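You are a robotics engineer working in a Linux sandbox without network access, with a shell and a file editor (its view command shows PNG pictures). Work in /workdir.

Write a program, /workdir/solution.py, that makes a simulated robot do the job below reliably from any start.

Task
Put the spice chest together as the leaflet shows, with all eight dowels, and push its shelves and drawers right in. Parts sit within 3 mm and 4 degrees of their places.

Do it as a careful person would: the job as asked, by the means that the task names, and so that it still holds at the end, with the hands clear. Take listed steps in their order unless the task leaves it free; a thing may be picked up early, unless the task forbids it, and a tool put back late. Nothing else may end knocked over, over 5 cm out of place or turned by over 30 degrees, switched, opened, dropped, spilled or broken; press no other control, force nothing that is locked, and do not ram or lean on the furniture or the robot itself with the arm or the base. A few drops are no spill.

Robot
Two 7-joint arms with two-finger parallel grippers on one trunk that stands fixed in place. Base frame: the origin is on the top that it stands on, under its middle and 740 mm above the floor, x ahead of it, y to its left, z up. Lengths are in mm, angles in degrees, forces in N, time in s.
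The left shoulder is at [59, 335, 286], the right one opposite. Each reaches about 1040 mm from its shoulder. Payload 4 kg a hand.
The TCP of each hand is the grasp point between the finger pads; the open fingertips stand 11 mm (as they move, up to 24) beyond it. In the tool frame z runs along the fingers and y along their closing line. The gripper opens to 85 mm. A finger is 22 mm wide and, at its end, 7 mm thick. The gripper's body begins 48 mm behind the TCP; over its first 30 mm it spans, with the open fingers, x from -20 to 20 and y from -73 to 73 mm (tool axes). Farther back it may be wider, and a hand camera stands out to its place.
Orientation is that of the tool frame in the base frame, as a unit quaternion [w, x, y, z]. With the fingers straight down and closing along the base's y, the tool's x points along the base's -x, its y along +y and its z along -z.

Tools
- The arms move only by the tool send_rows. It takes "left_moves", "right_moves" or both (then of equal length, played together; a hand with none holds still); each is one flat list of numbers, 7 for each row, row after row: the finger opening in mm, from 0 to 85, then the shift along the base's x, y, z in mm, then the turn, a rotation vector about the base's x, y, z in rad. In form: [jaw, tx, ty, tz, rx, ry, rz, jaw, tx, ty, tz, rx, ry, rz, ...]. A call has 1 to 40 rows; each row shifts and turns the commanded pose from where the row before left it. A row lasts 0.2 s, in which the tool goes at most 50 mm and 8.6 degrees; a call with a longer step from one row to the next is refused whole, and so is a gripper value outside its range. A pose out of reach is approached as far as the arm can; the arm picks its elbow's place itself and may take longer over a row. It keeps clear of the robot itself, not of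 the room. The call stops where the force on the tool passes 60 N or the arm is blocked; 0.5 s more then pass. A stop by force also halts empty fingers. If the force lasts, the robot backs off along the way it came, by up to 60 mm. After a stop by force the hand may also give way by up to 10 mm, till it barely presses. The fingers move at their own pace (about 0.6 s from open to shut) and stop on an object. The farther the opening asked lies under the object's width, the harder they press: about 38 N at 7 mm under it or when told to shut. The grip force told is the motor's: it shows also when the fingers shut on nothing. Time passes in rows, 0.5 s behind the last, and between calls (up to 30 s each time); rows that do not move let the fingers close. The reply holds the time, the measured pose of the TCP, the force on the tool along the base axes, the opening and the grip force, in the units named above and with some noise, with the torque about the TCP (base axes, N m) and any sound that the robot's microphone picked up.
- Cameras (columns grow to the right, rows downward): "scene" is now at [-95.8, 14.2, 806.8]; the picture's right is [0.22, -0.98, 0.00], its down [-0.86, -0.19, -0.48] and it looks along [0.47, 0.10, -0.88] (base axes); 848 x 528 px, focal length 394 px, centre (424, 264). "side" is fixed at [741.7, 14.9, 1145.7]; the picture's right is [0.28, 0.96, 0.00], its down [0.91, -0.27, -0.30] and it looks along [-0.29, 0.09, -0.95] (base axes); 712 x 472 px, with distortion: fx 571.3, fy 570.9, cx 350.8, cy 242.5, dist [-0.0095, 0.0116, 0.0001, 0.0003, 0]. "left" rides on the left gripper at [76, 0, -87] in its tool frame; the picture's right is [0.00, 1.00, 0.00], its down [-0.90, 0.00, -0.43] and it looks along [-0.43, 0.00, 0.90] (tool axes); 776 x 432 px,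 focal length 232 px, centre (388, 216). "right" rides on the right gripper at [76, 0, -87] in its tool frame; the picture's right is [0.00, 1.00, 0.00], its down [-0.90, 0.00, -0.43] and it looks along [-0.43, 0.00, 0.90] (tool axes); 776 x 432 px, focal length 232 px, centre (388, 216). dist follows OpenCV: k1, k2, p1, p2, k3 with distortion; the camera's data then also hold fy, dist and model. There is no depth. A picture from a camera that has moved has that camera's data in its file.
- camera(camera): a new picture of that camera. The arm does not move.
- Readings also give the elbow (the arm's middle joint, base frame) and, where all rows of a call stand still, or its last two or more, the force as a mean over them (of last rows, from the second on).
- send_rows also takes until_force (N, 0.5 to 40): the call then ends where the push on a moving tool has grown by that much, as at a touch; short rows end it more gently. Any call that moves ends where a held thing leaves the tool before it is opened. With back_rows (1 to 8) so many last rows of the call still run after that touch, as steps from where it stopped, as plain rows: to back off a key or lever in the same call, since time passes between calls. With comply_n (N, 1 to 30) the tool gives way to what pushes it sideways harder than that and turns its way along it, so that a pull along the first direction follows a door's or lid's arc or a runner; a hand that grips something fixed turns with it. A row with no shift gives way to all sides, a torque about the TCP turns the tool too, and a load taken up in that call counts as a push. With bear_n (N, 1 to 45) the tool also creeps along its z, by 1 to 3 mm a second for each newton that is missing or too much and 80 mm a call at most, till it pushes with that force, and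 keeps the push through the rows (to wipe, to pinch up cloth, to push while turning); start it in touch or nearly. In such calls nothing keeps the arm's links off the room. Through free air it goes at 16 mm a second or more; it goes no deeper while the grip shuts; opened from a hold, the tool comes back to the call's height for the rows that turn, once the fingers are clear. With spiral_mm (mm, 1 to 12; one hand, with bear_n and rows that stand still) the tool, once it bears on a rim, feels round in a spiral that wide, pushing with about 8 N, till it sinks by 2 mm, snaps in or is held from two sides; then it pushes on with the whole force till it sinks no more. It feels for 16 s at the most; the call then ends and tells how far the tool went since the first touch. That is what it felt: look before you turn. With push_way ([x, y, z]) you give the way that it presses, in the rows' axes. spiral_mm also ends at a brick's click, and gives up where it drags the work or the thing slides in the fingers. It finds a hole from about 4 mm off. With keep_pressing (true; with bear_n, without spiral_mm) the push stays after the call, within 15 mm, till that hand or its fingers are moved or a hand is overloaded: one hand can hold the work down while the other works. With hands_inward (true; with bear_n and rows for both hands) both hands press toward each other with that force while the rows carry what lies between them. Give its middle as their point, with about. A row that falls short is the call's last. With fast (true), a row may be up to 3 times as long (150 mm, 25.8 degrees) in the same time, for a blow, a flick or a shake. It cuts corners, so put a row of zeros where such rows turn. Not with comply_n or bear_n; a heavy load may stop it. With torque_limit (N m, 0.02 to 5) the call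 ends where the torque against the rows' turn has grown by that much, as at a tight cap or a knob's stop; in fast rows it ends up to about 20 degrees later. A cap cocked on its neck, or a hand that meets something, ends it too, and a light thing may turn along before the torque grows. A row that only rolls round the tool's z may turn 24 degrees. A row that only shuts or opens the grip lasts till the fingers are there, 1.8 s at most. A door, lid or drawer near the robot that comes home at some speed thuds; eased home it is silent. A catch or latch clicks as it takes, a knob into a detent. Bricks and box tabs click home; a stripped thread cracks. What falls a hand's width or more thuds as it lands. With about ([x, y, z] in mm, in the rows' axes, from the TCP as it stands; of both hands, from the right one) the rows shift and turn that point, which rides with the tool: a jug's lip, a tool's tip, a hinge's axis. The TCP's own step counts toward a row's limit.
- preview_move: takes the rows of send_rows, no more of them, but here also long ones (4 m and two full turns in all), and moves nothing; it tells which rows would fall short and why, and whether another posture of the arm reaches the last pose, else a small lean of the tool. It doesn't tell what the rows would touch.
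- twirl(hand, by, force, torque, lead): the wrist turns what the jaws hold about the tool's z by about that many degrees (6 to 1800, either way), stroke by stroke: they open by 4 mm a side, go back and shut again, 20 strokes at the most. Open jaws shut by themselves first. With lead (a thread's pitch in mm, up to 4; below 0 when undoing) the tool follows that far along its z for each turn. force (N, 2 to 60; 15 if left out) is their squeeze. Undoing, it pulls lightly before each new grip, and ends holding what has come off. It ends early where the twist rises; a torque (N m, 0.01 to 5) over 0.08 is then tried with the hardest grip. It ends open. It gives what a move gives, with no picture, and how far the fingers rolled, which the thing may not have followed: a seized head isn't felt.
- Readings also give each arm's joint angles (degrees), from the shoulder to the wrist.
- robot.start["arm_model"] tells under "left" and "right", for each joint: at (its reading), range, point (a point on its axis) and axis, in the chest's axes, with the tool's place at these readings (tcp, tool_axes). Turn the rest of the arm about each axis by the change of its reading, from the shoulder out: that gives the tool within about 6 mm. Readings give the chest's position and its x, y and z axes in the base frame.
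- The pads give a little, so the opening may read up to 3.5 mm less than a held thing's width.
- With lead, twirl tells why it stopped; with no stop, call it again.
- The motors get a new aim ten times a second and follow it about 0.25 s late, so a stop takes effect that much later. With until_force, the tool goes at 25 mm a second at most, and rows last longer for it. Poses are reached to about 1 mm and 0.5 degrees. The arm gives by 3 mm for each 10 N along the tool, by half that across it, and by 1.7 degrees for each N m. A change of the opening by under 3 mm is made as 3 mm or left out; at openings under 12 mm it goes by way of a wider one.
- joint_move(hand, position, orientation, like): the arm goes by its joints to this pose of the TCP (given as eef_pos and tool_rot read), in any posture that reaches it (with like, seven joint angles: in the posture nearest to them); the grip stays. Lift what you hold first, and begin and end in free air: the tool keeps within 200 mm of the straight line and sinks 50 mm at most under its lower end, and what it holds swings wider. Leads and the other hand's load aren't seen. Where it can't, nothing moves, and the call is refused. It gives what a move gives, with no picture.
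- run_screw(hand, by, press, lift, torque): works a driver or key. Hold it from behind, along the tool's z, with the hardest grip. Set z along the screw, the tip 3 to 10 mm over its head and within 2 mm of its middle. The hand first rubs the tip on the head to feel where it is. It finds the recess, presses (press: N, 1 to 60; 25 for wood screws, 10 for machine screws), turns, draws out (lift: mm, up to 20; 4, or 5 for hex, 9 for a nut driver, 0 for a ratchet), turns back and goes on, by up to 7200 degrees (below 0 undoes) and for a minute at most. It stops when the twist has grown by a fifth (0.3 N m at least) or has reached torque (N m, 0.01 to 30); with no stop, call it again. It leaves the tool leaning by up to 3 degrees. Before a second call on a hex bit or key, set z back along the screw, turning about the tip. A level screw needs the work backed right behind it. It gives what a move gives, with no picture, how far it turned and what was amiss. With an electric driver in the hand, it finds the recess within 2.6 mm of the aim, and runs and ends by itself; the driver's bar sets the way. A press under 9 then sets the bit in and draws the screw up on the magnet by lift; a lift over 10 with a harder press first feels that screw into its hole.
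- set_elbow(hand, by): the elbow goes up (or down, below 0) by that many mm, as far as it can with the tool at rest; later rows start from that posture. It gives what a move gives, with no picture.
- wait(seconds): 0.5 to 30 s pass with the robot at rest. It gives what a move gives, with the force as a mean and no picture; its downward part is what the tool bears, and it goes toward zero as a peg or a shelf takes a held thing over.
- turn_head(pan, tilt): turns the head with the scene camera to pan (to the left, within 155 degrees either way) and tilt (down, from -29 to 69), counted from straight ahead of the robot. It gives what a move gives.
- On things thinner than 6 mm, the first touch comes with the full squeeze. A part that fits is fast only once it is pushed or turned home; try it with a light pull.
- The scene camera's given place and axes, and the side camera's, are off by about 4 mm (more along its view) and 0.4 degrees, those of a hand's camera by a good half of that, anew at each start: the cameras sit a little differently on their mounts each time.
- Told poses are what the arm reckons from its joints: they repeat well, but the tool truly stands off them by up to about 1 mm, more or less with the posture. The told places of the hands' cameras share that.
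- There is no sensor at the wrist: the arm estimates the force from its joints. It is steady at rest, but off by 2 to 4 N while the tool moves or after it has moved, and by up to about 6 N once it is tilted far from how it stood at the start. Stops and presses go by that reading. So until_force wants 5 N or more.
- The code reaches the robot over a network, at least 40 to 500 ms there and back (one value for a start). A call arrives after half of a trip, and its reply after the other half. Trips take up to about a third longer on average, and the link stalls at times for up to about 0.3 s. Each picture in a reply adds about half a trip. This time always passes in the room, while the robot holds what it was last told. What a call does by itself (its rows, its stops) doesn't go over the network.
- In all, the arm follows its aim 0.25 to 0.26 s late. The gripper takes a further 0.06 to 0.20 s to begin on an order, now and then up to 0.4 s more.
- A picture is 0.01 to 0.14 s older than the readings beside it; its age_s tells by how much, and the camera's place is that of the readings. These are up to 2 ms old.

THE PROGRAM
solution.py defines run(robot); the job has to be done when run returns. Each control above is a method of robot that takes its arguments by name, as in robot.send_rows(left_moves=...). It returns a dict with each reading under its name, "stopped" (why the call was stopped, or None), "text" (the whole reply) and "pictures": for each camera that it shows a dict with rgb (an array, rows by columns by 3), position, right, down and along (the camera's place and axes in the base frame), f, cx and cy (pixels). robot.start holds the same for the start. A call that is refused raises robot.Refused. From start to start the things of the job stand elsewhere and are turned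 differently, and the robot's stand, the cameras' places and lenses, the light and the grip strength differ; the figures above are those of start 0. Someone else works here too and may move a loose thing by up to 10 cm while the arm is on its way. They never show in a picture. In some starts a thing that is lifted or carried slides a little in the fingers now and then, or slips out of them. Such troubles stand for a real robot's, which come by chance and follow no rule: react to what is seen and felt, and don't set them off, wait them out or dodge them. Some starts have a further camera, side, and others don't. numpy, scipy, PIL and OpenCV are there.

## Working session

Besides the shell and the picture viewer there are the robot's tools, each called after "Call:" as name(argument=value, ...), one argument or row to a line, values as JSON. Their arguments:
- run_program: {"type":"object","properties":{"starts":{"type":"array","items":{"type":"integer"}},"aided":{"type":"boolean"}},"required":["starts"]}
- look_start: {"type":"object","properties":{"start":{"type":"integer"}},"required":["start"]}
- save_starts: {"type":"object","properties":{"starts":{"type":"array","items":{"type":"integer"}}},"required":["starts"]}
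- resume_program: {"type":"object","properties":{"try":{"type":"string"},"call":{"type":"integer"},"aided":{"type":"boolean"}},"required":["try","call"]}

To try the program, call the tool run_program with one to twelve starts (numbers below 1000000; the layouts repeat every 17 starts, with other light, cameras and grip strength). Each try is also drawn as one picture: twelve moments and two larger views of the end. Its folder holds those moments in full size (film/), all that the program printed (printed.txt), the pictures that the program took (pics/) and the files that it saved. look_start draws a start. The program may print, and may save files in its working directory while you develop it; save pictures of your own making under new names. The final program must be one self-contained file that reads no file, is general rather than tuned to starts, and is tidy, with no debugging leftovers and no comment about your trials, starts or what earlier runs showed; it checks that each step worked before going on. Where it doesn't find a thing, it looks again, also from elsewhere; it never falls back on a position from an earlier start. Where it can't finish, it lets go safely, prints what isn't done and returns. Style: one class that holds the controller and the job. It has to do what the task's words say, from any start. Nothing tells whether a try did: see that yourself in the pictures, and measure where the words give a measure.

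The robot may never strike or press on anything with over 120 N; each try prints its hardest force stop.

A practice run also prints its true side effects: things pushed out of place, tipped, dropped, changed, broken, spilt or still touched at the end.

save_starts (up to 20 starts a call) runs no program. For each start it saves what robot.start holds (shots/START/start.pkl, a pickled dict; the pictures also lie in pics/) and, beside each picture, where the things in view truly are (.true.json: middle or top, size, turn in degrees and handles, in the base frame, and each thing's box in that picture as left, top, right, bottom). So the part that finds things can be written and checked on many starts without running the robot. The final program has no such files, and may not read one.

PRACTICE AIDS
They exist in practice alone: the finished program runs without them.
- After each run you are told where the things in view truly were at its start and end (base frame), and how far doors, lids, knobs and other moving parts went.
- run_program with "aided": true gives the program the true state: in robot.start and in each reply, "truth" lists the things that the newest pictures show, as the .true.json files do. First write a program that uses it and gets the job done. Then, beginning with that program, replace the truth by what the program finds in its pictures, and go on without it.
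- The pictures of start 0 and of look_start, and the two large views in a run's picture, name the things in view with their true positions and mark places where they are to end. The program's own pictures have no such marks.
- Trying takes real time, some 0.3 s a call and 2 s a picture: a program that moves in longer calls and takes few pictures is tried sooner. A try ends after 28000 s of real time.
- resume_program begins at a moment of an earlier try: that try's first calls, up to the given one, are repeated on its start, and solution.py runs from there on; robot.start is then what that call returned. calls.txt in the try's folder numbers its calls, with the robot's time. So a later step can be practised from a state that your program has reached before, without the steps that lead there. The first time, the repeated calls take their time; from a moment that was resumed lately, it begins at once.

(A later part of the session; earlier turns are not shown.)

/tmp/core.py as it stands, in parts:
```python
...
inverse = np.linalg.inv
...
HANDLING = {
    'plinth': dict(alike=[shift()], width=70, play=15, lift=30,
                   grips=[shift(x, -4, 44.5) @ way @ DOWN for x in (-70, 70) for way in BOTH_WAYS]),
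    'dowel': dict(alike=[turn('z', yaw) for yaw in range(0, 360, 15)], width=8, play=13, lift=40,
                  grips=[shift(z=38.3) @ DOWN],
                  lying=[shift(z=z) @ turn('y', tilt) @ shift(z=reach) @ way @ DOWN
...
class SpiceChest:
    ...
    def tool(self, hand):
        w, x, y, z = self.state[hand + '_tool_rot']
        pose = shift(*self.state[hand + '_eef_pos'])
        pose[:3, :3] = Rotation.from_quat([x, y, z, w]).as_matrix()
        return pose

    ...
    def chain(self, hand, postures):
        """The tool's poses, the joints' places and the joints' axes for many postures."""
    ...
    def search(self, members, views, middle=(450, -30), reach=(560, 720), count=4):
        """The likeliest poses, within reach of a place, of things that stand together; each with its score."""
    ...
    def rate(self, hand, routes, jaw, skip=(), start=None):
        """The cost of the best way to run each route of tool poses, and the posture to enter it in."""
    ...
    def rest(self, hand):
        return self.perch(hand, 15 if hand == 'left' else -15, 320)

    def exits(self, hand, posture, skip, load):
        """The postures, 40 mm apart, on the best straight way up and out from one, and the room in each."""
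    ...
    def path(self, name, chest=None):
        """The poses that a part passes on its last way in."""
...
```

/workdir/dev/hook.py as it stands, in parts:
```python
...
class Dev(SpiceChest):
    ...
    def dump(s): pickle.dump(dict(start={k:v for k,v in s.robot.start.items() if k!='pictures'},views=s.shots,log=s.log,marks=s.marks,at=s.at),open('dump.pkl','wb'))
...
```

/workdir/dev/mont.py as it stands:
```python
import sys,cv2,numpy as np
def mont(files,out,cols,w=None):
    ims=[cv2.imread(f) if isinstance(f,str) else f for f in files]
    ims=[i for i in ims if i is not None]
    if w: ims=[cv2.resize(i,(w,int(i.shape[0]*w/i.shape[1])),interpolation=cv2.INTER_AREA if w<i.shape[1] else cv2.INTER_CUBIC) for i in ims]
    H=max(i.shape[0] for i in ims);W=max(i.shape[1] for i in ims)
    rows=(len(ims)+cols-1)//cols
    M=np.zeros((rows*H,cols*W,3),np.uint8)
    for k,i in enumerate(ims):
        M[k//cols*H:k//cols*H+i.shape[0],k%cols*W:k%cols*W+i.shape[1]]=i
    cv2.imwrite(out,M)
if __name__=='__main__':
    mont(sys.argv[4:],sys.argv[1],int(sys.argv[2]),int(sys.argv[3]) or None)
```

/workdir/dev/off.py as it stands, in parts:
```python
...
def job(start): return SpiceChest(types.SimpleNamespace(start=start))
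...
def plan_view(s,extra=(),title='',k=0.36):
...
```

```bash
cd /workdir && awk -F@ '$1>=330 && $1<=388' runs/027_start63/log.txt | cut -c1-220; sed -n '360,388p' runs/027_start63/calls.txt | tr '\n' ';'; echo; awk -F@ '$1>=268 && $1<=372' runs/027_start66/log.txt | grep -v -E 'register|sight' | cut -c1-200
```

```text
330@504    sight shelf 0 left 0.94 205 [-0.15 -0.34 -0.22 -0.01]
330@504    refine shelf 0 1.00 49 [ 0.3   0.3   0.02 -0.    0.    0.16]
338@526 REFUSED [104.9 -21.7  -7.1 118.4  49.9  74.2  50.6] [133.9   22.05  -5.83 131.83  49.06 109.45 107.77]
340@528 REFUSED [112.8   0.6 -12.8 124.6  49.4  92.   79.4] [133.9   22.05  -5.83 131.83  49.06 109.45 107.77]
342@535 MARK shelf 0 brought
343@535    HELD off shelf 0 [-0.2  0.1  0.4] yaw 1 tilt 180
344@535    sight plinth left 0.82 205 [-0.35 -0.   -0.63  0.49]
344@535    register 0.93 356 [ 0.   -0.33 -0.61 -0.02  0.01 -0.1 ]
344@535    grip q 0.94 136 [-0.21  0.13  0.52  0.16 -0.21  0.33]
350@539    sight plinth left 0.84 203 [-0.41  0.32 -0.89 -0.08]
350@539    register 0.91 356 [-0.43 -0.15 -0.14 -0.03 -0.   -0.05]
350@539    grip q 0.82 137 [-0.26  0.14 -0.78  0.29 -0.41  0.19]
357@555    sight plinth left 0.84 205 [ 0.16  0.25 -0.75 -0.24]
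357@555    register 0.93 339 [-0.29 -0.35  0.29 -0.02 -0.    0.02]
357@555    grip q 0.96 127 [ 0.71 -0.1   0.25 -0.26  0.34 -0.07]
357@555    corners [-66.49   0.05  11.59  66.5   -0.41  12.67] lag [-0.15 -0.4   0.13  0.14 -0.08 -0.13] [ 3.5 -0.3  0.1]
358@557    slid [ 0.26 -0.26  0.53  0.09  0.1  -0.18] [ 3.2 -0.6 -0.7]
360@559 push shelf 0 left cost 3.7 [-0.33  0.58 -0.74] [-0.87 -0.5   0.  ]
362@564 REFUSED [175.5  33.1  45.4 139.   43.9  84.3 116.8] [117.98 -15.     1.51 122.67  31.   113.85 105.43]
363@564 REFUSED [175.5  33.1  45.4 139.   43.9  84.3 116.8] [146.74   9.05  23.45 130.83  37.45  99.07 111.11]
364@566 STOP send_rows None ["left hand out of reach, approached as far as the arm can: row 7 (row 7: the arm would meet the robot's body; short by 6.0 mm and 3.0 degrees)"]
364@566 MISHAP the left hand was stopped: out of reach
364@566 MARK mishap 364
365@566 push shelf 0 left cost 4.6 [-0.33  0.58 -0.74] [-0.87 -0.5   0.  ]
371@575    sight plinth left 0.79 159 [ 0.95 -0.58  0.17 -1.12]
371@575    register 0.97 34 [-0.81  0.04 -0.13 -0.   -0.03  0.01]
371@575    refine shelf 0 0.93 57 [ 0.64  0.82  0.32 -1.27 -0.06  0.67]
373@580    pushed [-0.27  0.36  0.32 -0.09 -0.09 -0.23] [-1.4  0.5 -0.1]
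376@581    sight plinth left 0.83 192 [-0.76 -0.43 -0.05  0.71]
376@581    register 0.81 67 [ 0.53 -0.03  0.12  0.    0.02  0.  ]
376@581    refine shelf 0 0.95 57 [-0.36  0.64 -0.11  0.37 -0.12 -0.09]
376@581    out seen -0.6 felt -2.8
376@581    truth [('plinth', [297, 201, 13], -59, 0, [0.0, 26.0]), (' shelf', [294, 199, 74], 122, 180, [70.0, 78.0]), (' shelf', [117, -156, 62], 38, 90, [8.0, 116.0])]
376@581 MARK the shelf 0
377@581 take shelf 1 right cost 11.0 8
381@593    sight shelf 1 right 0.96 142 [ 0.7   0.67  0.09 -0.  ]
381@593    refine shelf 1 1.00 78 [ 0.04  0.22 -0.03 -0.07  0.01 -0.06]
383@596    sight shelf 1 right 0.93 210 [-0.62 -0.36  0.16 -0.03]
383@596    refine shelf 1 0.93 92 [ 0.51  0.22  0.02  0.06 -0.01  0.3 ]
387@602 MISHAP the right arm finds no free way
387@602 MARK mishap 387
388@602 MISHAP the right arm finds no free way
388@602 MARK mishap 388
360 566.0 s send_rows;361 566.2 s camera;362 569.9 s joint_move;363 572.7 s joint_move;364 573.8 s send_rows;365 575.1 s send_rows;366 575.3 s camera;367 575.6 s camera;368 576.9 s send_rows;369 579.7 s send_rows;370 580.8 s send_rows;371 581.0 s camera;372 581.3 s camera;373 581.6 s camera;374 583.3 s send_rows;375 589.5 s joint_move;376 593.1 s joint_move;377 593.3 s camera;378 596.1 s send_rows;379 596.3 s camera;380 598.9 s send_rows;381 599.8 s send_rows;382 601.0 s send_rows;383 602.3 s send_rows;384 604.5 s camera;385 606.8 s camera;386 609.1 s camera;387 611.4 s camera;388 613.7 s camera;
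271@482 MARK side right brought
272@482    HELD off side right [-0.2 -0.3  0.4] yaw 0 tilt 180
273@482    grip q 0.93 144 [ 0.15 -0.22  0.28 -0.5   0.42  0.06]
276@484    grip q 0.90 145 [ 0.12  0.22 -1.04 -0.36  0.23  0.07]
284@495       3.9/3 4.0/7 4.4/10 5.0/14 5.4/17 5.5/19 5.4/-1 side [-0.2  1.7] [-1.  2.]
286@495    grip q 0.82 148 [ 0.05  0.13 -0.43  0.18 -1.27  0.11]
286@495    seat [ 0.56 -0.35 18.19 -0.93  0.1   0.2 ]
289@498    grip q 0.90 136 [ 0.57  0.18  0.67 -0.12  0.14 -0.09]
300@512       4.9/3 4.7/8 5.4/11 5.7/15 6.7/17 6.9/19 6.5/-1 side [-1.3  3.9] [-0.  4.]
302@512    grip q 0.83 126 [ 0.08 -0.16 -0.64  0.05 -2.59  0.1 ]
302@512    seat [-0.22 -0.16 17.05 -2.08  0.05  0.33]
305@515    grip q 0.92 132 [ 0.19  0.21 -0.19 -0.27  0.16 -0.04]
313@525       4.5/4 4.5/8 4.5/12 4.6/16 4.7/20 4.5/0 side [0.3 0.3] [-0.  1.]
315@525    grip q 0.82 115 [ 0.01  0.06  0.09  0.36 -0.59  0.04]
315@525    seat [-0.54 -2.16 18.44 -0.22  0.25  0.1 ]
318@528    grip q 0.88 130 [ 0.33 -0.28  0.21 -0.2   0.15 -0.1 ]
328@542       5.3/1 5.4/7 5.3/12 5.4/16 5.9/19 5.4/0 side [-0.3  1.7] [0. 1.]
330@542    grip q 0.84 130 [-0.03  0.08 -0.53  0.29 -1.08  0.1 ]
330@542    seat [ 0.73 -1.43 18.07 -0.82  0.46  0.09]
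333@544    grip q 0.88 134 [ 0.07 -0.58 -0.47  0.17  0.04  0.01]
341@555       4.3/3 4.4/7 4.4/12 4.7/15 4.9/19 4.8/0 side [0.2 1.4] [-1.  1.]
343@555    grip q 0.84 120 [-0.28  0.23  0.17  0.26 -1.44  0.17]
343@555    seat [-1.07 -1.53 18.2  -0.99  0.3  -0.11]
344@558 MISHAP the side right does not go onto its dowels
344@558 MARK mishap 344
347@561 MARK side right brought
349@561    grip q 0.90 125 [-0.27  0.18  0.34  0.45 -0.03 -0.03]
353@564    grip q 0.92 119 [-0.04  0.18  0.3  -0.25 -0.05 -0.04]
368@583       5.4/0 7.5/2 13.3/0 15.9/1 20.4/1 22.8/2 22.9/7 23.0/9 23.0/13 23.0/19 22.8/0 side [0.2 0.3] [-0.  1.]
370@583    grip q 0.89 125 [ 0.01 -0.2  -0.18 -0.11  0.01  0.06]
370@583    seat [ 0.84  0.18  0.29  0.19 -0.21  0.04]
372@587    offset [ 0.84  0.18  0.29  0.19 -0.21  0.04]
372@587    truth [('plinth', [457, 36, 13], 12, 0, [0.0, 26.0]), ('t side', [388, 23, 100], 12, 0, [26.0, 174.0]), ('t side', [526, 51, 100], -169, 180, [26.0, 175.0])]
372@587 MARK the side right
```

View /workdir/runs/027_start63/film.png

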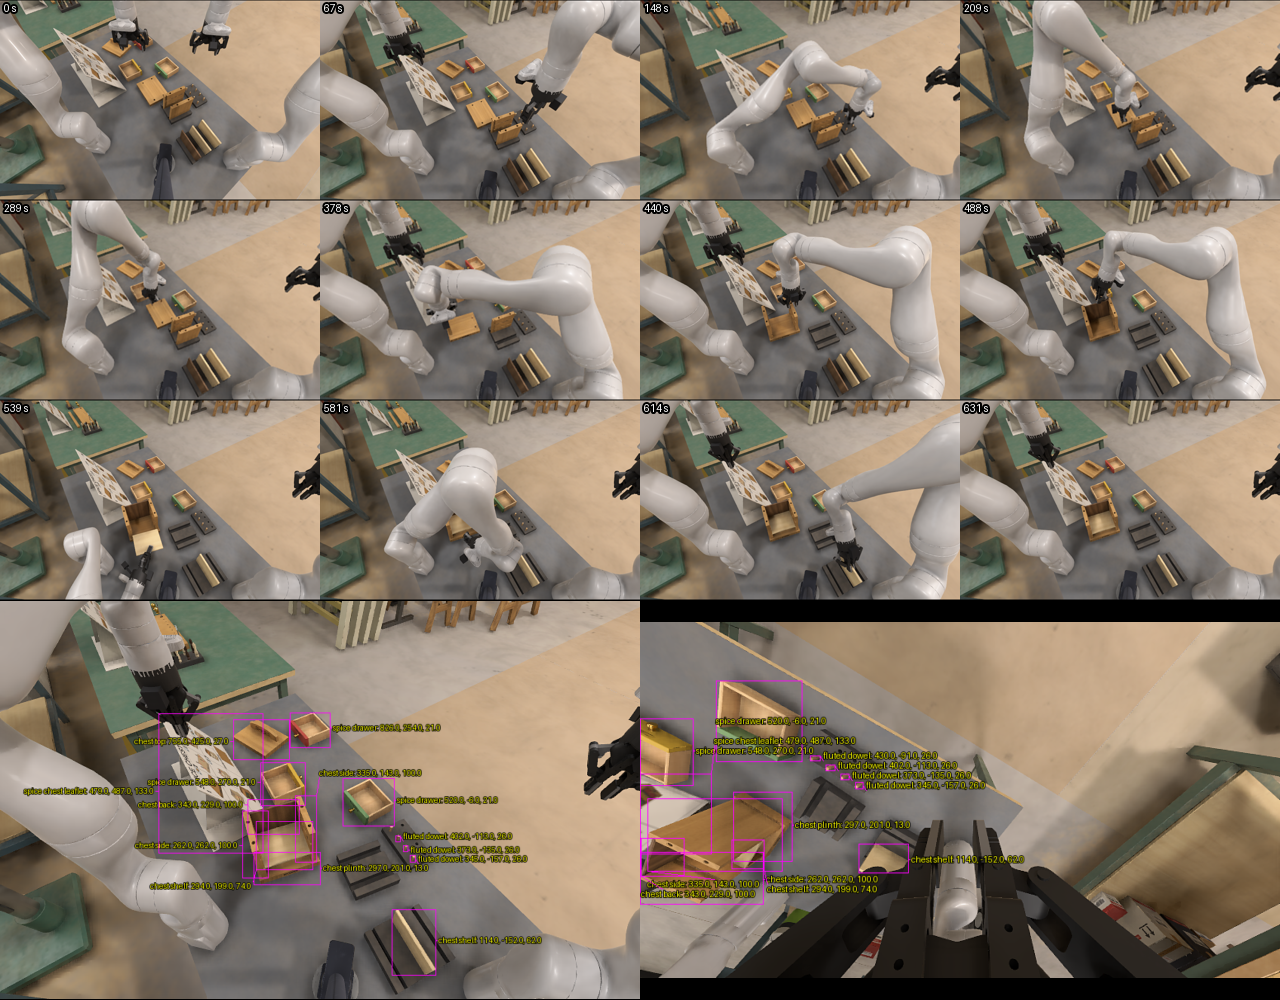

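```bash
cd /workdir && sed -n 50,80p dev/off.py; cat dev/dryall.py; ls dev dev/lay; grep -E 'sites|drag |take|push ' runs/027_start63/log.txt | cut -c1-200
```

```text
    im=np.full((int(1200*k),int(1450*k),3),255,np.uint8); P=lambda p:(int((800-p[1])*k),int((1050-p[0])*k))
    def box(pose,half,col):
        c=carry(pose,lattice((-1,1),(-1,1),(-1,1))*half); cv2.polylines(im,[cv2.convexHull(np.array([P(p) for p in c]))],True,col,1,cv2.LINE_AA)
    for n in s.where:
        col={'plinth':(255,0,0),'drawer':(0,0,255),'top':(0,140,0)}.get(s.kind(n),(90,90,90))
        for pose,half in s.solids([n]): box(pose,half,col)
    T=s.where['plinth']; cv2.arrowedLine(im,P(T[:3,3]),P(carry(T,(0,-110,0))),(255,0,0),2)
    for h in HANDS: cv2.circle(im,P(s.arms[h]['shoulder']),int(52*k),(0,0,0),2)
    for T,col in extra: box(T,np.array([86,65,1]),col); cv2.arrowedLine(im,P(T[:3,3]),P(carry(T,(0,-110,0))),col,1)
    cv2.putText(im,title,(5,15),0,.5,(0,0,0),1); return im
import sys; sys.path.insert(0,'/workdir/dev')
from dry import *
from multiprocessing import Pool
import traceback
def one(n):
    s=dry(n); t=time.time(); im=None
    try:
        for k,(name,step) in enumerate(s.steps()):
            if k>2: step()
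            if name=='top': im=plan_view(s,title=str(n))
    except Exception as e: s.say('!!',traceback.format_exc()[-500:])
    return '== %d %.0fs clock %d: '%(n,time.time()-t,s.clock)+' | '.join(l.split(' ',1)[1].replace('take ','').replace('cost ','').replace('right','R').replace('left','L').split('[')[0] if '!!' not in l and 'sites' not in l else l for l in s.L if any(k in l for k in ('!!','take','push ','drag ','fetch','tight','sites')) and 'dowel' not in l), im if im is not None else plan_view(s)
ims=[]
with Pool(2) as p:
    for o,im in p.imap(one,[int(a) for a in sys.argv[1:]]): print(o); ims.append(im)
mont(ims,'/tmp/m.png',4,390)
dev:
base.py
body.py
body_drop.py
cal0.py
dry.py
dryall.py
ed.py
held.py
hook.py
kin.py
lay
lg.sh
lib.py
mk.sh
mont.py
moves.py
moves0.py
off.py
out.sh
slid.py
t1.py
vw.py

dev/lay:
lay_start17.pkl
lay_start18.pkl
lay_start19.pkl
lay_start20.pkl
lay_start21.pkl
lay_start24.pkl
lay_start28.pkl
52@129 take dowel 2 left cost 11.2 8
92@180 take dowel 6 left cost 9.1 8
128@219 take dowel 0 left cost 9.2 8
163@258 take dowel 4 left cost 8.6 8
205@303 sites [24. 23. 30. 23. 25. inf 24. 31. inf inf 21. 23. 25.]
205@303 drag right cost 1.7 17 17 [-110.    90.     0.    -0.    -0.   -97.5]
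217@351 take side left right cost 9.1 16
254@399 take side right right cost 5.0 16
290@440 take back right cost 5.1 6
323@487 take shelf 0 left cost 16.4 8
360@559 push shelf 0 left cost 3.7 [-0.33  0.58 -0.74] [-0.87 -0.5   0.  ]
365@566 push shelf 0 left cost 4.6 [-0.33  0.58 -0.74] [-0.87 -0.5   0.  ]
377@581 take shelf 1 right cost 11.0 8
```

```bash
cd /workdir && cat dev/dry.py; cat > /tmp/a.py <<'E'
import sys; sys.path.insert(0,'/workdir/dev')
from off import *
d=pickle.load(open('runs/027_start63/dump.pkl','rb')); s=job(d['start']); s.say=print
s.__dict__.update(pickle.loads(d['marks']['mishap 387']))
q=[l for l in d['log'] if l['n']<=387 and l['h']=='right'][-1]['q']
s.state=dict(s.state); s.state['right_joint angles']=q; s.state['left_joint angles']=s.rest('left'); s.state['right_opening']=8
T=s.chain('right',q[None])[0][0]; x,y,z,w=Rotation.from_matrix(T[:3,:3]).as_quat(); s.state['right_eef_pos']=T[:3,3]; s.state['right_tool_rot']=[w,x,y,z]
name,grip=s.held['right']; path=s.path(name)
grips=[a@grip for a in HANDLING['shelf']['alike']]
cost,post=s.rate('right',[[p@e for p in path] for e in grips],18,[name]); print(cost,post,q)
for g in post:
    P,pts,_=s.chain('right',g[None]); print(P[0,:3,3],P[0,:3,2],'elbow',pts[0,3],'wrist',pts[0,5])
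load=s.load(name,inverse(s.where[name])@s.tool('right'))
for e in (q,post[cost.argmin()]):
    st,room=s.exits('right',e,[name],load); print(len(st),room)
cv2.imwrite('/tmp/m.png',plan_view(s,k=0.6))
E
python3 /tmp/a.py
```

```text
"""Kinematic dry run: no physics, no pictures."""
import sys; sys.path.insert(0,'/workdir/dev')
from off import *
import inspect
class Refused(Exception): pass
class Dry(SpiceChest):
    def __init__(s,start):
        super().__init__(types.SimpleNamespace(start=dict(start),Refused=Refused)); s.log=[]; s.L=[]; s.clock=0; s.low=99
    def say(s,*a): s.L.append('%d '%s.clock+' '.join(map(str,a)))
    def rep(s,*a): pass
    show=rep; mark=rep
    def setq(s,h,q):
        T=s.chain(h,q[None])[0][0]; x,y,z,w=Rotation.from_matrix(T[:3,:3]).as_quat()
        s.state.update({h+'_joint angles':q,h+'_eef_pos':T[:3,3],h+'_tool_rot':[w,x,y,z],h+'_opening':s.jaw[h]})
    def call(s,control,**k):
        if control=='joint_move':
            s.clock+=.8+np.abs(np.array(k['like'])-s.joints(k['hand'])).max()/20; s.setq(k['hand'],np.array(k['like']))
        else:
            for h in HANDS:
                T=s.tool(h); s.clock+=.4
                for r in np.reshape(k.get(h+'_moves',[]),(-1,7)):
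                    T=changed(T,np.r_[r[1:4],np.degrees(r[4:])]); q,m=s.follow(h,s.joints(h)[None],T[None]); s.setq(h,q[0]); s.clock+=.2
                    if m[0]>1 or s.margin(h,q[0])<0: s.say('!!REACH',h,m[0].round(1),q[0].round(),inspect.stack()[2].function,inspect.stack()[3].function); break
        for hand, held in s.held.items():
            if held: s.put(held[0], s.tool(hand) @ inverse(held[1]))
        return True
    n=0
    def snap(s,h): return None
    def sight(s,*a,**k): return 1
    refine=sight; check_grip=sight; calibrate=sight; register=sight; review=sight
    def grip(s,h,jaw):
        super().grip(h,jaw); f=inspect.stack()[1].frame.f_locals
        if jaw==0: s.state[h+'_opening']=f['handling']['width'] if 'handling' in f else 70 if 'grips' in f else 0
        return s.state[h+'_opening']
    def press(s,h,start,d,touch,depth,limit,trim=None):
        depth=depth-(6 if limit>30 else 4 if limit==19 else 0)
        s.go(h,shift(*d*depth)@start); return depth
def dry(n):
    d=pickle.load(open(f'/workdir/dev/lay/lay_start{n}.pkl','rb')); s=Dry(d['start']); s.where=d['where']; s.group=d['group']
    for h in HANDS: s.setq(h,s.rest(h)); s.aim[h]=s.tool(h)
    s.table=np.concatenate(s.footprints([n for n in s.where if n not in FIXED])); return s
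[6.13  inf] [[137.01  77.43  36.79  87.32  37.34  78.69 -51.56]
 [ 88.65  89.91 -13.51 148.21 139.48 146.38  68.96]] [ 53.   26.2  -2.3 122.3 -10.1  66.5 -10.9]
[145.35 109.6  126.96] [ 1.   -0.09 -0.  ] elbow [-236.51  -44.64  373.66] wrist [-162.95  136.77  127.64]
[145.43 109.48 126.96] [ 0.39  0.92 -0.  ] elbow [ 75.45  90.44 288.  ] wrist [  24.36 -175.36  128.05]
7 [14.22 54.22 60.   60.   60.   60.   60.  ]
7 [15.72 15.86 32.24 37.79 37.79 30.72 18.83  6.92 -4.81]
```

View /tmp/m.png

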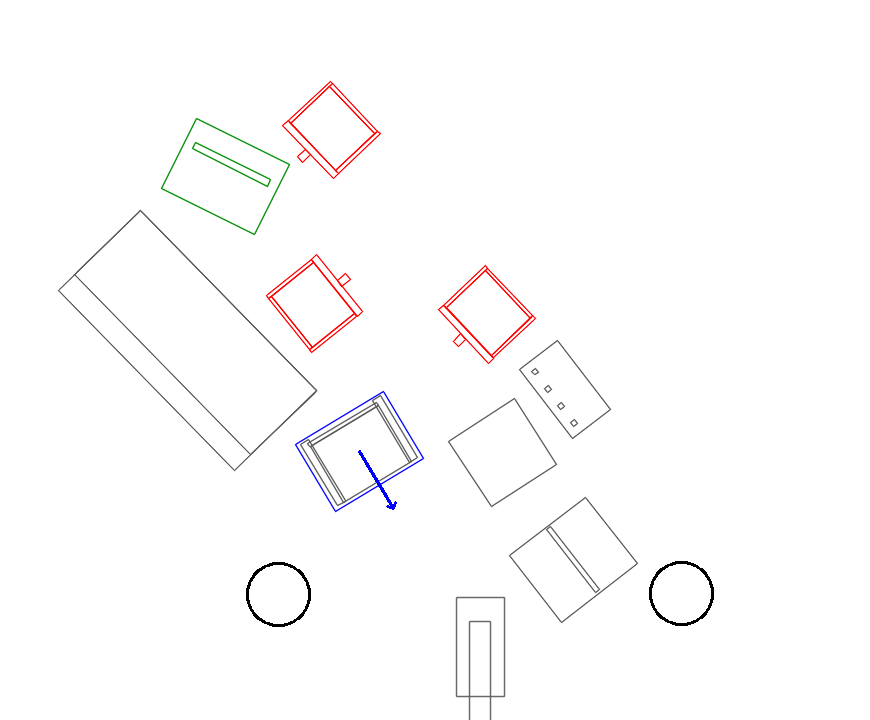

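```bash
cd /workdir && for d in runs/02[047]_*; do echo "$d $(grep -h sites $d/log.txt | cut -d' ' -f2- | cut -c1-90) | $(grep -hE 'take (shelf|drawer|top)' $d/log.txt | sed -E 's/.*take (shelf |drawer )?//; s/ cost//; s/ [0-9]+$//; s/left/L/; s/right/R/' | tr '\n' ',')"; done; grep -h -c REFUSED runs/02[047]_*/log.txt | tr '\n' ' '; grep -h tight runs/02[047]_*/log.txt | tr '\n' ';'; echo; grep -h MOVED runs/02[047]_*/log.txt
```

```text
runs/020_start35 sites [22. 26. 22. 24. 23. 27. 24. 25. inf 18. 34.] | 0 R 18.3,1 R 10.6,top L 3.5,yellow L 4.1,green L 8.3,red L 9.1,
runs/020_start38 sites [16. 28. 16. 15. 15. 18. 16. 16. 21. 16.] | 0 R 10.2,1 R 7.2,top L 3.1,yellow L 5.5,red L 6.1,red L 6.1,green L 2.9,green L 2.6,
runs/020_start39 sites [27. 23. 24. 20. 28. 17. inf 27. 27. 29. 25.] | 0 R 13.5,1 R 9.8,top L 2.8,green R 4.5,yellow L 2.5,red L 7.9,
runs/020_start42 sites [29. 18. 21. 16. 21. 20. 18. 22. 17. 18.] | 0 R 15.2,1 R 9.7,top L 3.8,yellow L 5.0,red L 6.7,red L 8.9,green L 2.9,green L 2.4,
runs/024_start51 sites [18. 17. 17. 21. 15. 17. 22. 17. 17. 17.] | 0 R 12.8,1 R 7.7,top L 6.1,yellow L 5.1,green L 6.2,red L 2.5,red L 2.5,
runs/024_start53 sites [inf 19. inf inf inf inf 20. 21. 18. inf 24. inf 27. 21. inf 33. inf inf inf 22. inf | 0 R 25.3,1 R 8.1,top L 7.3,yellow L 3.6,green L 8.5,red L 3.3,red L 2.0,
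runs/024_start54 sites [31. 16. 17. 20. 17. 16. 17. 22. 23. 17.] | 0 R 14.0,1 R 9.8,top L 4.4,green L 6.5,yellow L 10.3,red L 7.1,red L 5.3,
runs/024_start57 sites [14. 14. 16. 19. 20. 16. 16. 18. 16. 22.] | 0 R 11.1,1 R 6.0,top L 3.6,yellow L 8.7,green L 8.5,yellow L 3.0,red L 13.6,red L 6.0,red L 4.4,red L 4.4,red L 4.4,red L 4.3,
runs/024_start58 sites [inf inf inf inf inf 23. inf 26. inf inf inf 27. inf 40. inf inf 30. 26. inf 25. inf | 0 R 17.6,1 R 11.9,top R 4.7,top R 3.8,yellow R 3.5,green R 9.7,red L 5.1,red R 9.5,
runs/024_start62 sites [inf inf inf 36. 21. inf inf inf inf inf inf inf inf inf inf inf inf inf inf 26. 29. | 0 R 26.6,1 R 4.6,
runs/027_start60 sites [24. 16. 17. 18. 26. 25. 17. 16. 21. 16.] | 0 R 13.2,1 R 7.4,top L 4.1,yellow L 3.4,green L 3.9,red L 7.4,red L 3.1,
runs/027_start61 sites [31. inf 44. inf 26. 29. 27. 25. inf 35. 27. 25. 19.] | 0 R 21.2,1 R 10.8,top L 4.2,green R 3.8,yellow L 2.6,red L 6.0,red L 5.6,
runs/027_start63 sites [24. 23. 30. 23. 25. inf 24. 31. inf inf 21. 23. 25.] | 0 L 16.4,1 R 11.0,
runs/027_start64 sites [19. 21. 15. 23. 21. 22. 16. 18. 17. 18.] | 
runs/027_start65 sites [inf inf 24. 22. 25. 33. 30. 23. 23. 18. 18. 18.] | 0 R 18.7,1 R 10.4,top L 5.0,yellow L 11.9,green L 13.0,red L 4.8,red L 4.4,
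runs/027_start66 sites [14. 14. 19. 20. 23. 14. 15. 14. 14. 15.] | 0 R 13.9,1 R 6.2,top L 10.5,top L 10.2,yellow R 5.0,green L 9.2,red L 18.5,
runs/027_start67 sites [15. 15. 19. 20. 17. 21. 17. 28. 19. 23.] | 0 R 12.2,1 R 7.2,
0 0 0 1 0 0 3 0 0 1 1 0 4 0 0 4 0 662@1016    tight way 9.975464820861816;830@1348    tight way 7.257160663604736;
370@490    MOVED drawer red [-8.6   2.72  0.    0.    0.    0.75]
255@338    MOVED drawer yellow [-3.27  3.47  0.    0.    0.    0.19]
635@773    MOVED drawer green [-3.5   4.81  0.    0.    0.   -0.21]
530@733    MOVED top [-7.81 -3.25  0.    0.    0.    0.16]
603@814    MOVED drawer green [-9.81 -1.39  0.    0.    0.    2.89]
162@238    MOVED drawer red [  44.12    4.64    0.     -0.     -0.   -179.49]
243@334    MOVED drawer red [-33.1   -4.58   0.     0.     0.   179.07]
24@74    MOVED drawer red [ 9.96 -1.78  0.    0.    0.    0.91]
619@1065    MOVED drawer green [-81.72 106.62   0.     0.     0.     9.18]
198@295    MOVED drawer green [-65.25 -55.91   0.     0.     0.    -0.81]
```

```bash
cd /workdir && python3 - <<'E'
import re,glob,numpy as np
np.set_printoptions(precision=1,suppress=True,linewidth=200)
for f in sorted(glob.glob('runs/02[047]_*/log.txt')):
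    cur=None; out=[]
    for l in open(f):
        m=re.search(r'MARK (.*) brought',l)
        if m: cur=m[1]; out.append('| '+cur.replace('drawer ','').replace('shelf ','s').replace('side ','')+':')
        if 'corners' in l:
            a=[np.array(x.split(),float) for x in re.findall(r'\[(.*?)\]',l)]
            out.append('%.0f,%.0f/%.1f'%(a[0][2],a[0][5],np.linalg.norm(a[1][:3])))
        if ' slid ' in l:
            a=[np.array(x.split(),float) for x in re.findall(r'\[(.*?)\]',l)]; out.append('>%.1f'%np.linalg.norm(a[0][:3]))
        if ' seat ' in l: out.append('%.0f'%float(re.findall(r'\[(.*?)\]',l)[0].split()[2]))
    print(f[9:16],' '.join(out))
E
```

```text
start35 | left: -0 | right: -0 | back: 12,11/0.8 >0.5 | s0: 11,11/0.4 >0.9 | s1: 13,13/1.2 >1.2 | top: 0 | yellow: 15,15/1.7 >1.7 | green: 16,15/1.3 >1.9 | red: 14,14/1.0 >0.7
start38 | left: 0 | right: 18 19 0 | back: 12,12/1.3 >2.2 | s0: 10,10/1.7 >1.5 | s1: 11,11/1.1 >1.4 | top: 1 | yellow: 12,12/0.9 >0.9 | red: 11,11/1.0 >1.3 | green: 10,10/1.1 >1.2
start39 | left: -0 | right: -0 | back: 11,10/1.6 >2.8 | s0: 11,13/0.6 >1.2 | s1: 11,13/1.2 >1.0 | top: 0 | green: 11,12/0.7 >1.2 | yellow: 11,12/0.8 >0.3 | red: 18,12/1.4 >0.8
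start42 | left: -0 | right: -1 | back: 11,11/0.9 >1.8 | s0: 12,12/1.4 >1.5 | s1: 10,12/1.4 >1.2 | top: 1 | yellow: 12,12/0.7 >0.5 | red: 12,12/0.9 >0.9 | green: 11,11/1.1 >0.5
start51 | left: -0 | right: 0 | back: 12,10/1.2 >2.0 | s0: 11,13/0.3 >0.4 | s1: 12,11/0.4 >0.7 | top: 1 | yellow: 13,13/0.6 >0.2 | green: 11,12/0.9 >0.5 | red: 12,12/0.6 >1.1
start53 | left: -1 | right: -0 | back: 12,11/0.9 >0.7 | s0: 13,13/1.0 >1.0 | s1: 12,13/1.5 >1.7 | top: 1 | yellow: 13,13/0.7 >0.6 | green: 13,13/1.0 >0.5 | red: 12,12/0.8 >0.9
start54 | left: -1 | right: 0 | back: 10,12/1.2 >2.0 | s0: 10,11/1.5 >1.7 | s1: 9,10/1.6 >1.8 | top: 0 | green: 4,10/1.6 13,17/1.5 >2.0 | yellow: 11,11/1.2 >0.8 | red: 11,11/1.4 >2.3
start57 | left: 0 | right: 0 | back: 10,11/1.0 >2.5 | s0: 11,11/1.7 >1.9 | s1: 12,12/1.2 >1.9 | top: 1 | green: 11,11/0.8 >1.3
start58 | left: 0 | right: -0 | back: 11,13/1.4 >1.2 | s0: 11,12/0.8 >0.6 | s1: 12,10/1.2 >1.0 | top: 1 | yellow: 11,12/1.2 >1.8 | green: 11,11/1.1 >1.1 | red: 11,12/0.8 >1.0
start62 | left: -1 | right: 0 | back: 1,8/5.1 6,12/5.8 11,13/4.1 >5.1 | s0: 0,9/2.8 15,13/1.6 >1.5 | s1: 14,14/1.1 >0.3
start60 | left: -1 | right: 0 | back: 10,12/1.0 >5.0 | s0: 13,13/1.5 >1.6 | s1: 12,12/1.5 >1.8 | top: 0 | yellow: 13,13/0.9 >0.6 | green: 13,13/0.7 >0.1 | red: 12,12/1.3 >1.5
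start61 | left: 1 | right: -0 | back: 11,10/1.7 >2.7 | s0: 11,12/1.5 >1.7 | s1: 12,13/1.5 >1.6 | top: 0 | green: 11,11/1.3 >1.4 | yellow: 11,11/1.8 >1.8 | red: 12,11/1.4 >1.7
start63 | left: 1 | right: -0 | back: 10,10/1.7 >3.1 | s0: 12,13/0.4 >0.6
start64 | left: 18 1 | right: -0 | back: 8,8/4.3 >0.8
start65 | left: -0 | right: -0 | back: 14,14/1.6 >1.5 | s0: 11,13/1.3 >0.8 | s1: 13,11/1.0 >1.0 | top: 1 | yellow: 12,12/0.7 >0.9 | green: 12,12/1.1 >1.1 | red: 13,12/0.9 >0.5
start66 | left: -1 | right: 18 17 18 18 18 | right: 0 | back: 11,12/0.7 >1.7 | s0: 13,12/1.4 >1.0 | s1: 11,12/1.7 >1.8 | top: 1 | yellow: 11,12/1.4 >1.5 | green: 12,13/0.7 >0.7 | red: 10,10/2.2 >1.8
start67 | left: -1 | right: -1 | back: 12,13/1.0 >1.5 | s0: 10,10/1.4 >2.0 | s1: 11,9/1.3 >1.2
```

```bash
cd /workdir && cat dev/moves.py | head -30; grep -h -E 'sight' runs/02[047]_*/log.txt | grep -v 'sight plinth' | python3 -c "
import sys,re,numpy as np
for l in sys.stdin:
    m=re.search(r'(\S+) (\d+) \[(.*)\]',l); v=np.array(m[3].split(),float)
    if np.hypot(*v[:2])>8 or float(m[1])<0.6: print(l.strip()[:120])
" | head -60
```

```text
import sys,pickle,numpy as np
for run in sys.argv[1:]:
    d=pickle.load(open(f'/workdir/runs/{run}/dump.pkl','rb'))
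    last={}; print('==',run)
    for v in d['views']:
        if v['hand']!='scene' or not v['truth']: continue
        held=[h[0].split()[0] for h in v['helds'].values() if h]
        cur={}
        for t in v['truth']: cur.setdefault(t['name'],[]).append(np.r_[t['centre'],t['yaw']])
        for k,ps in cur.items():
            if any(x in k for x in ('dowel block','rack','plinth','chest top','drawer','leaflet')) and not any(h in k and 'rack' not in k and 'block' not in k for h in held):
                for p in ps:
                    if k in last:
                        q=min(last[k],key=lambda q:np.linalg.norm(q[:3]-p[:3]))
                        if np.linalg.norm(q[:3]-p[:3])>3.5 and p[2]<(140 if 'leaf' in k else 40): print(v['n'],k,q,p)
                last[k]=(ps+last.get(k,[]))[:12] if 'drawer' in k else ps
721@936    sight drawer green left 0.55 176 [ 2.79 -0.23  0.34 -0.05]
473@600    sight dowel 5 left 0.56 106 [-0.17  0.11  0.02  0.26]
513@639    sight dowel 7 left 0.54 100 [-0.3  -0.39 -0.17  0.05]
618@1065    sight drawer yellow right 0.13 571 [ 25.67 -25.83   0.14  -2.92]
658@1150    sight drawer yellow left 0.16 215 [ 12.34 -23.22   0.03  -9.57]
665@1161    sight drawer yellow left 0.12 559 [ 10.97 -22.48  -0.06  -9.66]
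684@1195    sight drawer yellow left 0.17 1615 [ 10.19 -24.38  -3.73  -9.41]
701@1245    sight drawer red left 0.30 190 [ -6.56 -10.27  -0.26  -0.64]
708@1258    sight drawer red left 0.47 600 [ 5.46 -6.24  1.54  9.08]
711@1264    sight drawer red left 0.33 196 [ 2.72 -8.85  0.77 -3.1 ]
718@1277    sight drawer red left 0.46 604 [ 0.23 -0.54  0.03 -0.1 ]
721@1284    sight drawer red left 0.38 196 [ 2.55 -6.78  0.27 -1.3 ]
728@1296    sight drawer red left 0.46 610 [-0.14  0.24 -0.23 -0.03]
731@1303    sight drawer red left 0.37 196 [ 2.68 -6.54  0.21 -1.  ]
738@1316    sight drawer red left 0.47 610 [-0.07  0.28  0.02 -0.02]
741@1322    sight drawer red left 0.29 214 [ 0.03 -0.99 -0.33 -0.07]
686@904    sight top left 0.84 503 [-8.94 -0.6  -0.57 -2.16]
574@737    sight dowel 7 right 0.58 85 [-0.01  0.18 -0.17  0.14]
590@754    sight dowel 7 right 0.58 97 [-0.21 -0.14 -0.24  0.03]
729@1109    sight drawer red right 0.53 453 [18.29  7.38 -1.09 -6.88]
205@303    sight drawer green left 0.36 575 [-24.94 -18.99  -1.41  -1.05]
676@1053    sight top left 0.99 98 [-8.52  2.74 -0.66  0.25]
```

```bash
cd /workdir && for f in runs/*/log.txt; do grep -A1 -E ' LOST ' $f | tr '\n' ' ' | sed -E "s/the held thing left the tool; the commanded pose is now the measured one//g; s/array//g" | cut -c1-420 | sed "s|^|$f |" ; [ -n "$(grep ' LOST ' $f)" ] && echo; done | grep -v '^$'; python3 - <<'E'
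import pickle,numpy as np,re
np.set_printoptions(precision=0,suppress=True,linewidth=200)
import glob
for f in sorted(glob.glob('runs/02[047]_*/log.txt')):
    ns=[int(l.split('@')[0]) for l in open(f) if ' LOST ' in l]
    if not ns: continue
    d=pickle.load(open(f.replace('log.txt','dump.pkl'),'rb'))
    for n in ns:
        print(f,n,[(l['n'],round(l['t']),l['tool'][:3,3],round(l['op'])) for l in d['log'] if n-6<=l['n']<=n][-4:])
E
```

```text
runs/020_start39/log.txt 469@693 LOST send_rows stopped in row 3 (left hand):  [('left', ([ 418., -152.,   86.])), ('right', ([ 369., -417.,  380.]))] [] 469@693 MISHAP the dowel 5 has slipped out of the fingers 
runs/024_start58/log.txt 319@498 LOST joint_move stopped (right hand):  [('left', ([370., 418., 380.])), ('right', ([ 325., -313.,  197.]))] [] 319@498 MISHAP the side left has slipped out of the fingers -- 677@888 LOST send_rows stopped in row 4 (right hand):  [('left', ([369., 418., 380.])), ('right', ([390., 210., 215.]))] [] 677@888 MISHAP the top has slipped out of the fingers 
runs/024_start62/log.txt 564@725 LOST joint_move stopped (right hand):  [('left', ([369., 418., 381.])), ('right', ([ 544., -359.,  275.]))] ['heard: thud'] 564@725 MISHAP the dowel 7 has slipped out of the fingers 
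runs/027_start60/log.txt 181@310 LOST joint_move stopped (left hand):  [('left', ([454., -86., 125.])), ('right', ([ 369., -418.,  380.]))] [] 181@310 MISHAP the dowel 2 has slipped out of the fingers -- 720@1096 LOST joint_move stopped (left hand):  [('left', ([496.,  61.,  94.])), ('right', ([ 369., -419.,  380.]))] [] 720@1096 MISHAP the drawer red has slipped out of the fingers 
runs/027_start66/log.txt 683@1066 LOST send_rows stopped in row 5 (left hand):  [('left', ([749., 441., 236.])), ('right', ([ 370., -418.,  380.]))] ['heard: thud'] 683@1066 MISHAP the top has slipped out of the fingers 
runs/020_start39/log.txt 469 [(465, 687, array([ 418., -152.,   83.]), 22), (466, 689, array([ 418., -152.,   46.]), 22), (467, 690, array([ 418., -152.,   46.]), 22), (468, 692, array([ 418., -152.,   46.]), 8)]
runs/024_start58/log.txt 319 [(315, 494, array([ 301., -325.,  148.]), 34), (316, 494, array([ 301., -325.,  148.]), 34), (317, 496, array([ 301., -325.,  148.]), 16), (318, 497, array([ 301., -325.,  183.]), 16)]
runs/024_start58/log.txt 677 [(673, 883, array([390., 209.,  46.]), 32), (674, 884, array([391., 210.,  47.]), 32), (675, 885, array([391., 210.,  47.]), 12), (676, 886, array([391., 210.,  76.]), 12)]
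runs/024_start62/log.txt 564 [(560, 719, array([ 523., -406.,   46.]), 22), (561, 720, array([ 523., -406.,   46.]), 8), (562, 721, array([ 523., -406.,   87.]), 8), (563, 724, array([ 524., -406.,  286.]), 8)]
runs/027_start60/log.txt 181 [(177, 305, array([ 380., -207.,   46.]), 21), (178, 306, array([ 380., -207.,   46.]), 21), (179, 307, array([ 380., -207.,   46.]), 8), (180, 308, array([ 381., -207.,   86.]), 8)]
runs/027_start60/log.txt 720 [(716, 1088, array([720., 234.,  42.]), 26), (717, 1089, array([720., 234.,  42.]), 26), (718, 1090, array([718., 233.,  42.]), 6), (719, 1092, array([718., 234.,  73.]), 6)]
runs/027_start66/log.txt 683 [(679, 1060, array([750., 442.,  47.]), 32), (680, 1061, array([750., 441.,  47.]), 32), (681, 1063, array([749., 441.,  47.]), 12), (682, 1064, array([749., 442.,  77.]), 12)]
```

```bash
cd /workdir && python3 - <<'E'
import re,glob,numpy as np
rows=[]
for f in sorted(glob.glob('runs/02[047]_*/log.txt')):
    L=open(f).read().split('\n')
    for i,l in enumerate(L):
        if ' depth ' in l and 'grip q' in L[i-1]:
            prof=L[i-2].split('side')[0].split()[1:]
            pre=next((L[j] for j in range(i-3,i-8,-1) if 'grip q' in L[j]),'')
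            m=re.search(r'grip q (\S+) \d+ \[(.*)\]',pre); dz=float(m[2].split()[2]) if m and float(m[1])>=.5 else 0
            rows.append((round(float(prof[-2].split('/')[0])-dz,1),f[9:16],l.split('@')[0],dz,' '.join(prof),'->',' '.join(next(x for x in L[i+1:] if '/' in x).split('side')[0].split()[1:])[:70]))
for r in sorted(rows)[:14]: print(*r)
E
cat dev/ed.py
```

```text
def sub(f,a,b,c=1):
    t=open(f).read(); assert a in t,(f,a); open(f,'w').write(t.replace(a,b,c))
def between(f,a,b,new):
    t=open(f).read(); i=t.index(a); j=t.index(b,i) if b else len(t); open(f,'w').write(t[:i]+new+t[j:])Traceback (most recent call last):
  File "<stdin>", line 10, in <module>
StopIteration
```

```bash
cd /workdir && python3 - <<'E'
import re,glob,numpy as np
rows=[]
for f in sorted(glob.glob('runs/02[047]_*/log.txt')):
    L=open(f).read().split('\n')
    for i,l in enumerate(L):
        if ' depth ' in l and 'grip q' in L[i-1]:
            prof=L[i-2].split('side')[0].split()[1:]
            pre=next((L[j] for j in range(i-3,i-8,-1) if 'grip q' in L[j]),'')
            m=re.search(r'grip q (\S+) \d+ \[(.*)\]',pre); dz=float(m[2].split()[2]) if m and float(m[1])>=.5 else 0
            rows.append((round(float(prof[-2].split('/')[0])-dz,1),f[9:16],l.split('@')[0],dz,' '.join(prof),'->',' '.join(next((x for x in L[i+1:] if '/' in x),'').split('side')[0].split()[1:])[:70]))
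for r in sorted(rows)[:14]: print(*r)
E
grep -h 'stands out' runs/02[047]_*/log.txt | awk '{printf "%.1f ", $NF}'
```

```text
-6.2 start67 472 -0.16 -6.4/56 -6.5/33 -> -0.4/21 0.1/24 0.0/7
-5.3 start67 485 5.4 -0.4/21 0.1/24 0.0/7 -> 
-4.2 start67 462 -0.06 -4.3/56 -4.4/37 -> -6.4/56 -6.5/33
-0.1 start51 195 10.66 7.1/-1 10.6/-1 9.9/-1 -> 4.6/3 4.9/10 5.9/14 7.5/19 10.2/20 14.0/20 14.8/26 14.9/32 14.9/38 14.
7.0 start66 651 1.19 6.6/1 6.8/5 6.8/8 7.8/14 8.2/17 8.3/1 -> 5.1/2 5.1/7 5.3/11 5.7/14 6.5/18 7.5/21 8.2/24 9.2/28 12.7/28 16.1/28 
7.8 start54 180 -0.23 5.5/3 5.6/9 7.4/11 7.6/17 7.6/1 -> 5.4/3 5.7/7 5.9/13 6.8/16 8.0/19 8.5/25 11.3/26 14.3/27 15.7/32 17.3/3
7.8 start58 564 0.35 6.0/2 6.3/10 7.3/12 8.2/14 8.0/-3 -> 5.4/2 5.4/8 5.7/12 6.6/18 8.0/20 10.6/22 12.7/24 17.7/20 21.0/24 22.4/
8.0 start66 518 -0.05 6.4/3 6.4/9 6.9/13 7.9/16 7.9/1 -> 5.3/2 5.5/9 5.7/13 6.2/16 7.4/23 8.7/26 11.2/27 14.4/27 18.7/26 21.8/2
8.2 start42 394 -2.47 3.5/5 5.2/8 5.2/14 5.7/16 6.2/-2 -> 5.4/1 5.7/7 5.9/12 7.2/16 7.3/21 9.0/23 11.2/24 12.8/28 18.8/25 20.9/2
8.2 start53 512 0.54 6.3/6 6.3/12 8.5/14 8.7/19 8.7/3 -> 4.3/8 4.5/15 5.6/19 6.9/23 8.7/26 10.8/29 14.6/29 17.8/30 21.3/29 21.6
8.2 start60 490 0.36 5.8/0 5.8/6 8.1/8 8.1/14 8.6/15 8.6/-1 -> 5.8/0 5.9/6 6.0/10 6.4/16 8.1/19 8.6/23 10.8/26 11.2/30 17.4/26 20.0/2
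8.3 start38 476 -0.57 6.4/3 6.5/9 6.9/14 7.7/16 7.7/1 -> 5.2/3 5.4/10 5.6/14 6.3/18 7.3/21 8.6/25 11.4/28 15.5/28 18.5/29 21.8/
8.4 start39 444 -0.85 5.7/6 5.9/12 7.4/18 7.6/18 7.6/1 -> 5.3/5 5.4/13 5.6/18 6.7/23 7.9/29 11.2/28 13.8/31 18.1/29 21.8/30 22.6
8.4 start61 109 -2.33 3.7/6 6.0/10 6.1/16 6.2/0 -> 4.8/2 5.0/9 5.3/15 7.5/18 7.7/24 10.3/25 13.2/27 15.8/28 16.5/36 15.9/
-0.2 -0.7 -0.2 -0.5 -0.7 -0.7 -1.4 -0.6 -0.6 -1.0 -0.8 -1.0 -0.9 -1.7 -1.3 -1.0 0.2 -0.2 -0.4 -1.0 -0.1 -0.9 -0.6 -0.3 -0.0 -0.1 0.2 -1.0 -0.7 -0.8 -1.0 -0.7 -0.5 -1.2 -1.2 -0.5 -0.4 -0.5 -0.9 -0.8 -0.7 -0.3 -0.6 -0.7 0.2 -1.0 -0.7 -0.8 -0.9 -1.0 -0.7 -0.6 -1.0 0.1 -0.5 -0.9 -0.9 -0.9 -1.4 -1.1 -0.5 -0.5 -1.2 -1.1 -1.2 -0.9 -1.1 -0.9 -0.8 -1.1 -1.0 -0.1 -0.8 -1.0 -1.4 -1.7 -0.7 -1.1 -0.7 -1.1 -0.0 -0.9 -1.1 -0.4 -0.8 -1.5 -1.1 -0.8 -1.0 -0.6 -1.0 -0.2 0.2 -0.9 0.3 -0.3 -0.1 -0.9 -1.0 -0.8 -0.5 -1.6 -1.6 -1.3 -1.1 -0.7 -1.0 -1.0 -0.6 -0.7 -0.9 -1.5 -1.1 -1.1 -0.2 -0.9 -1.0 -1.1 -1.1 -0.9 -0.4 -1.1 0.2 -1.0 -1.1 -0.7 -0.8 -0.8 -0.6 -1.2 -0.2 -0.3 -0.3 -0.6 -0.6 -0.1 -0.7 -1.4 
```

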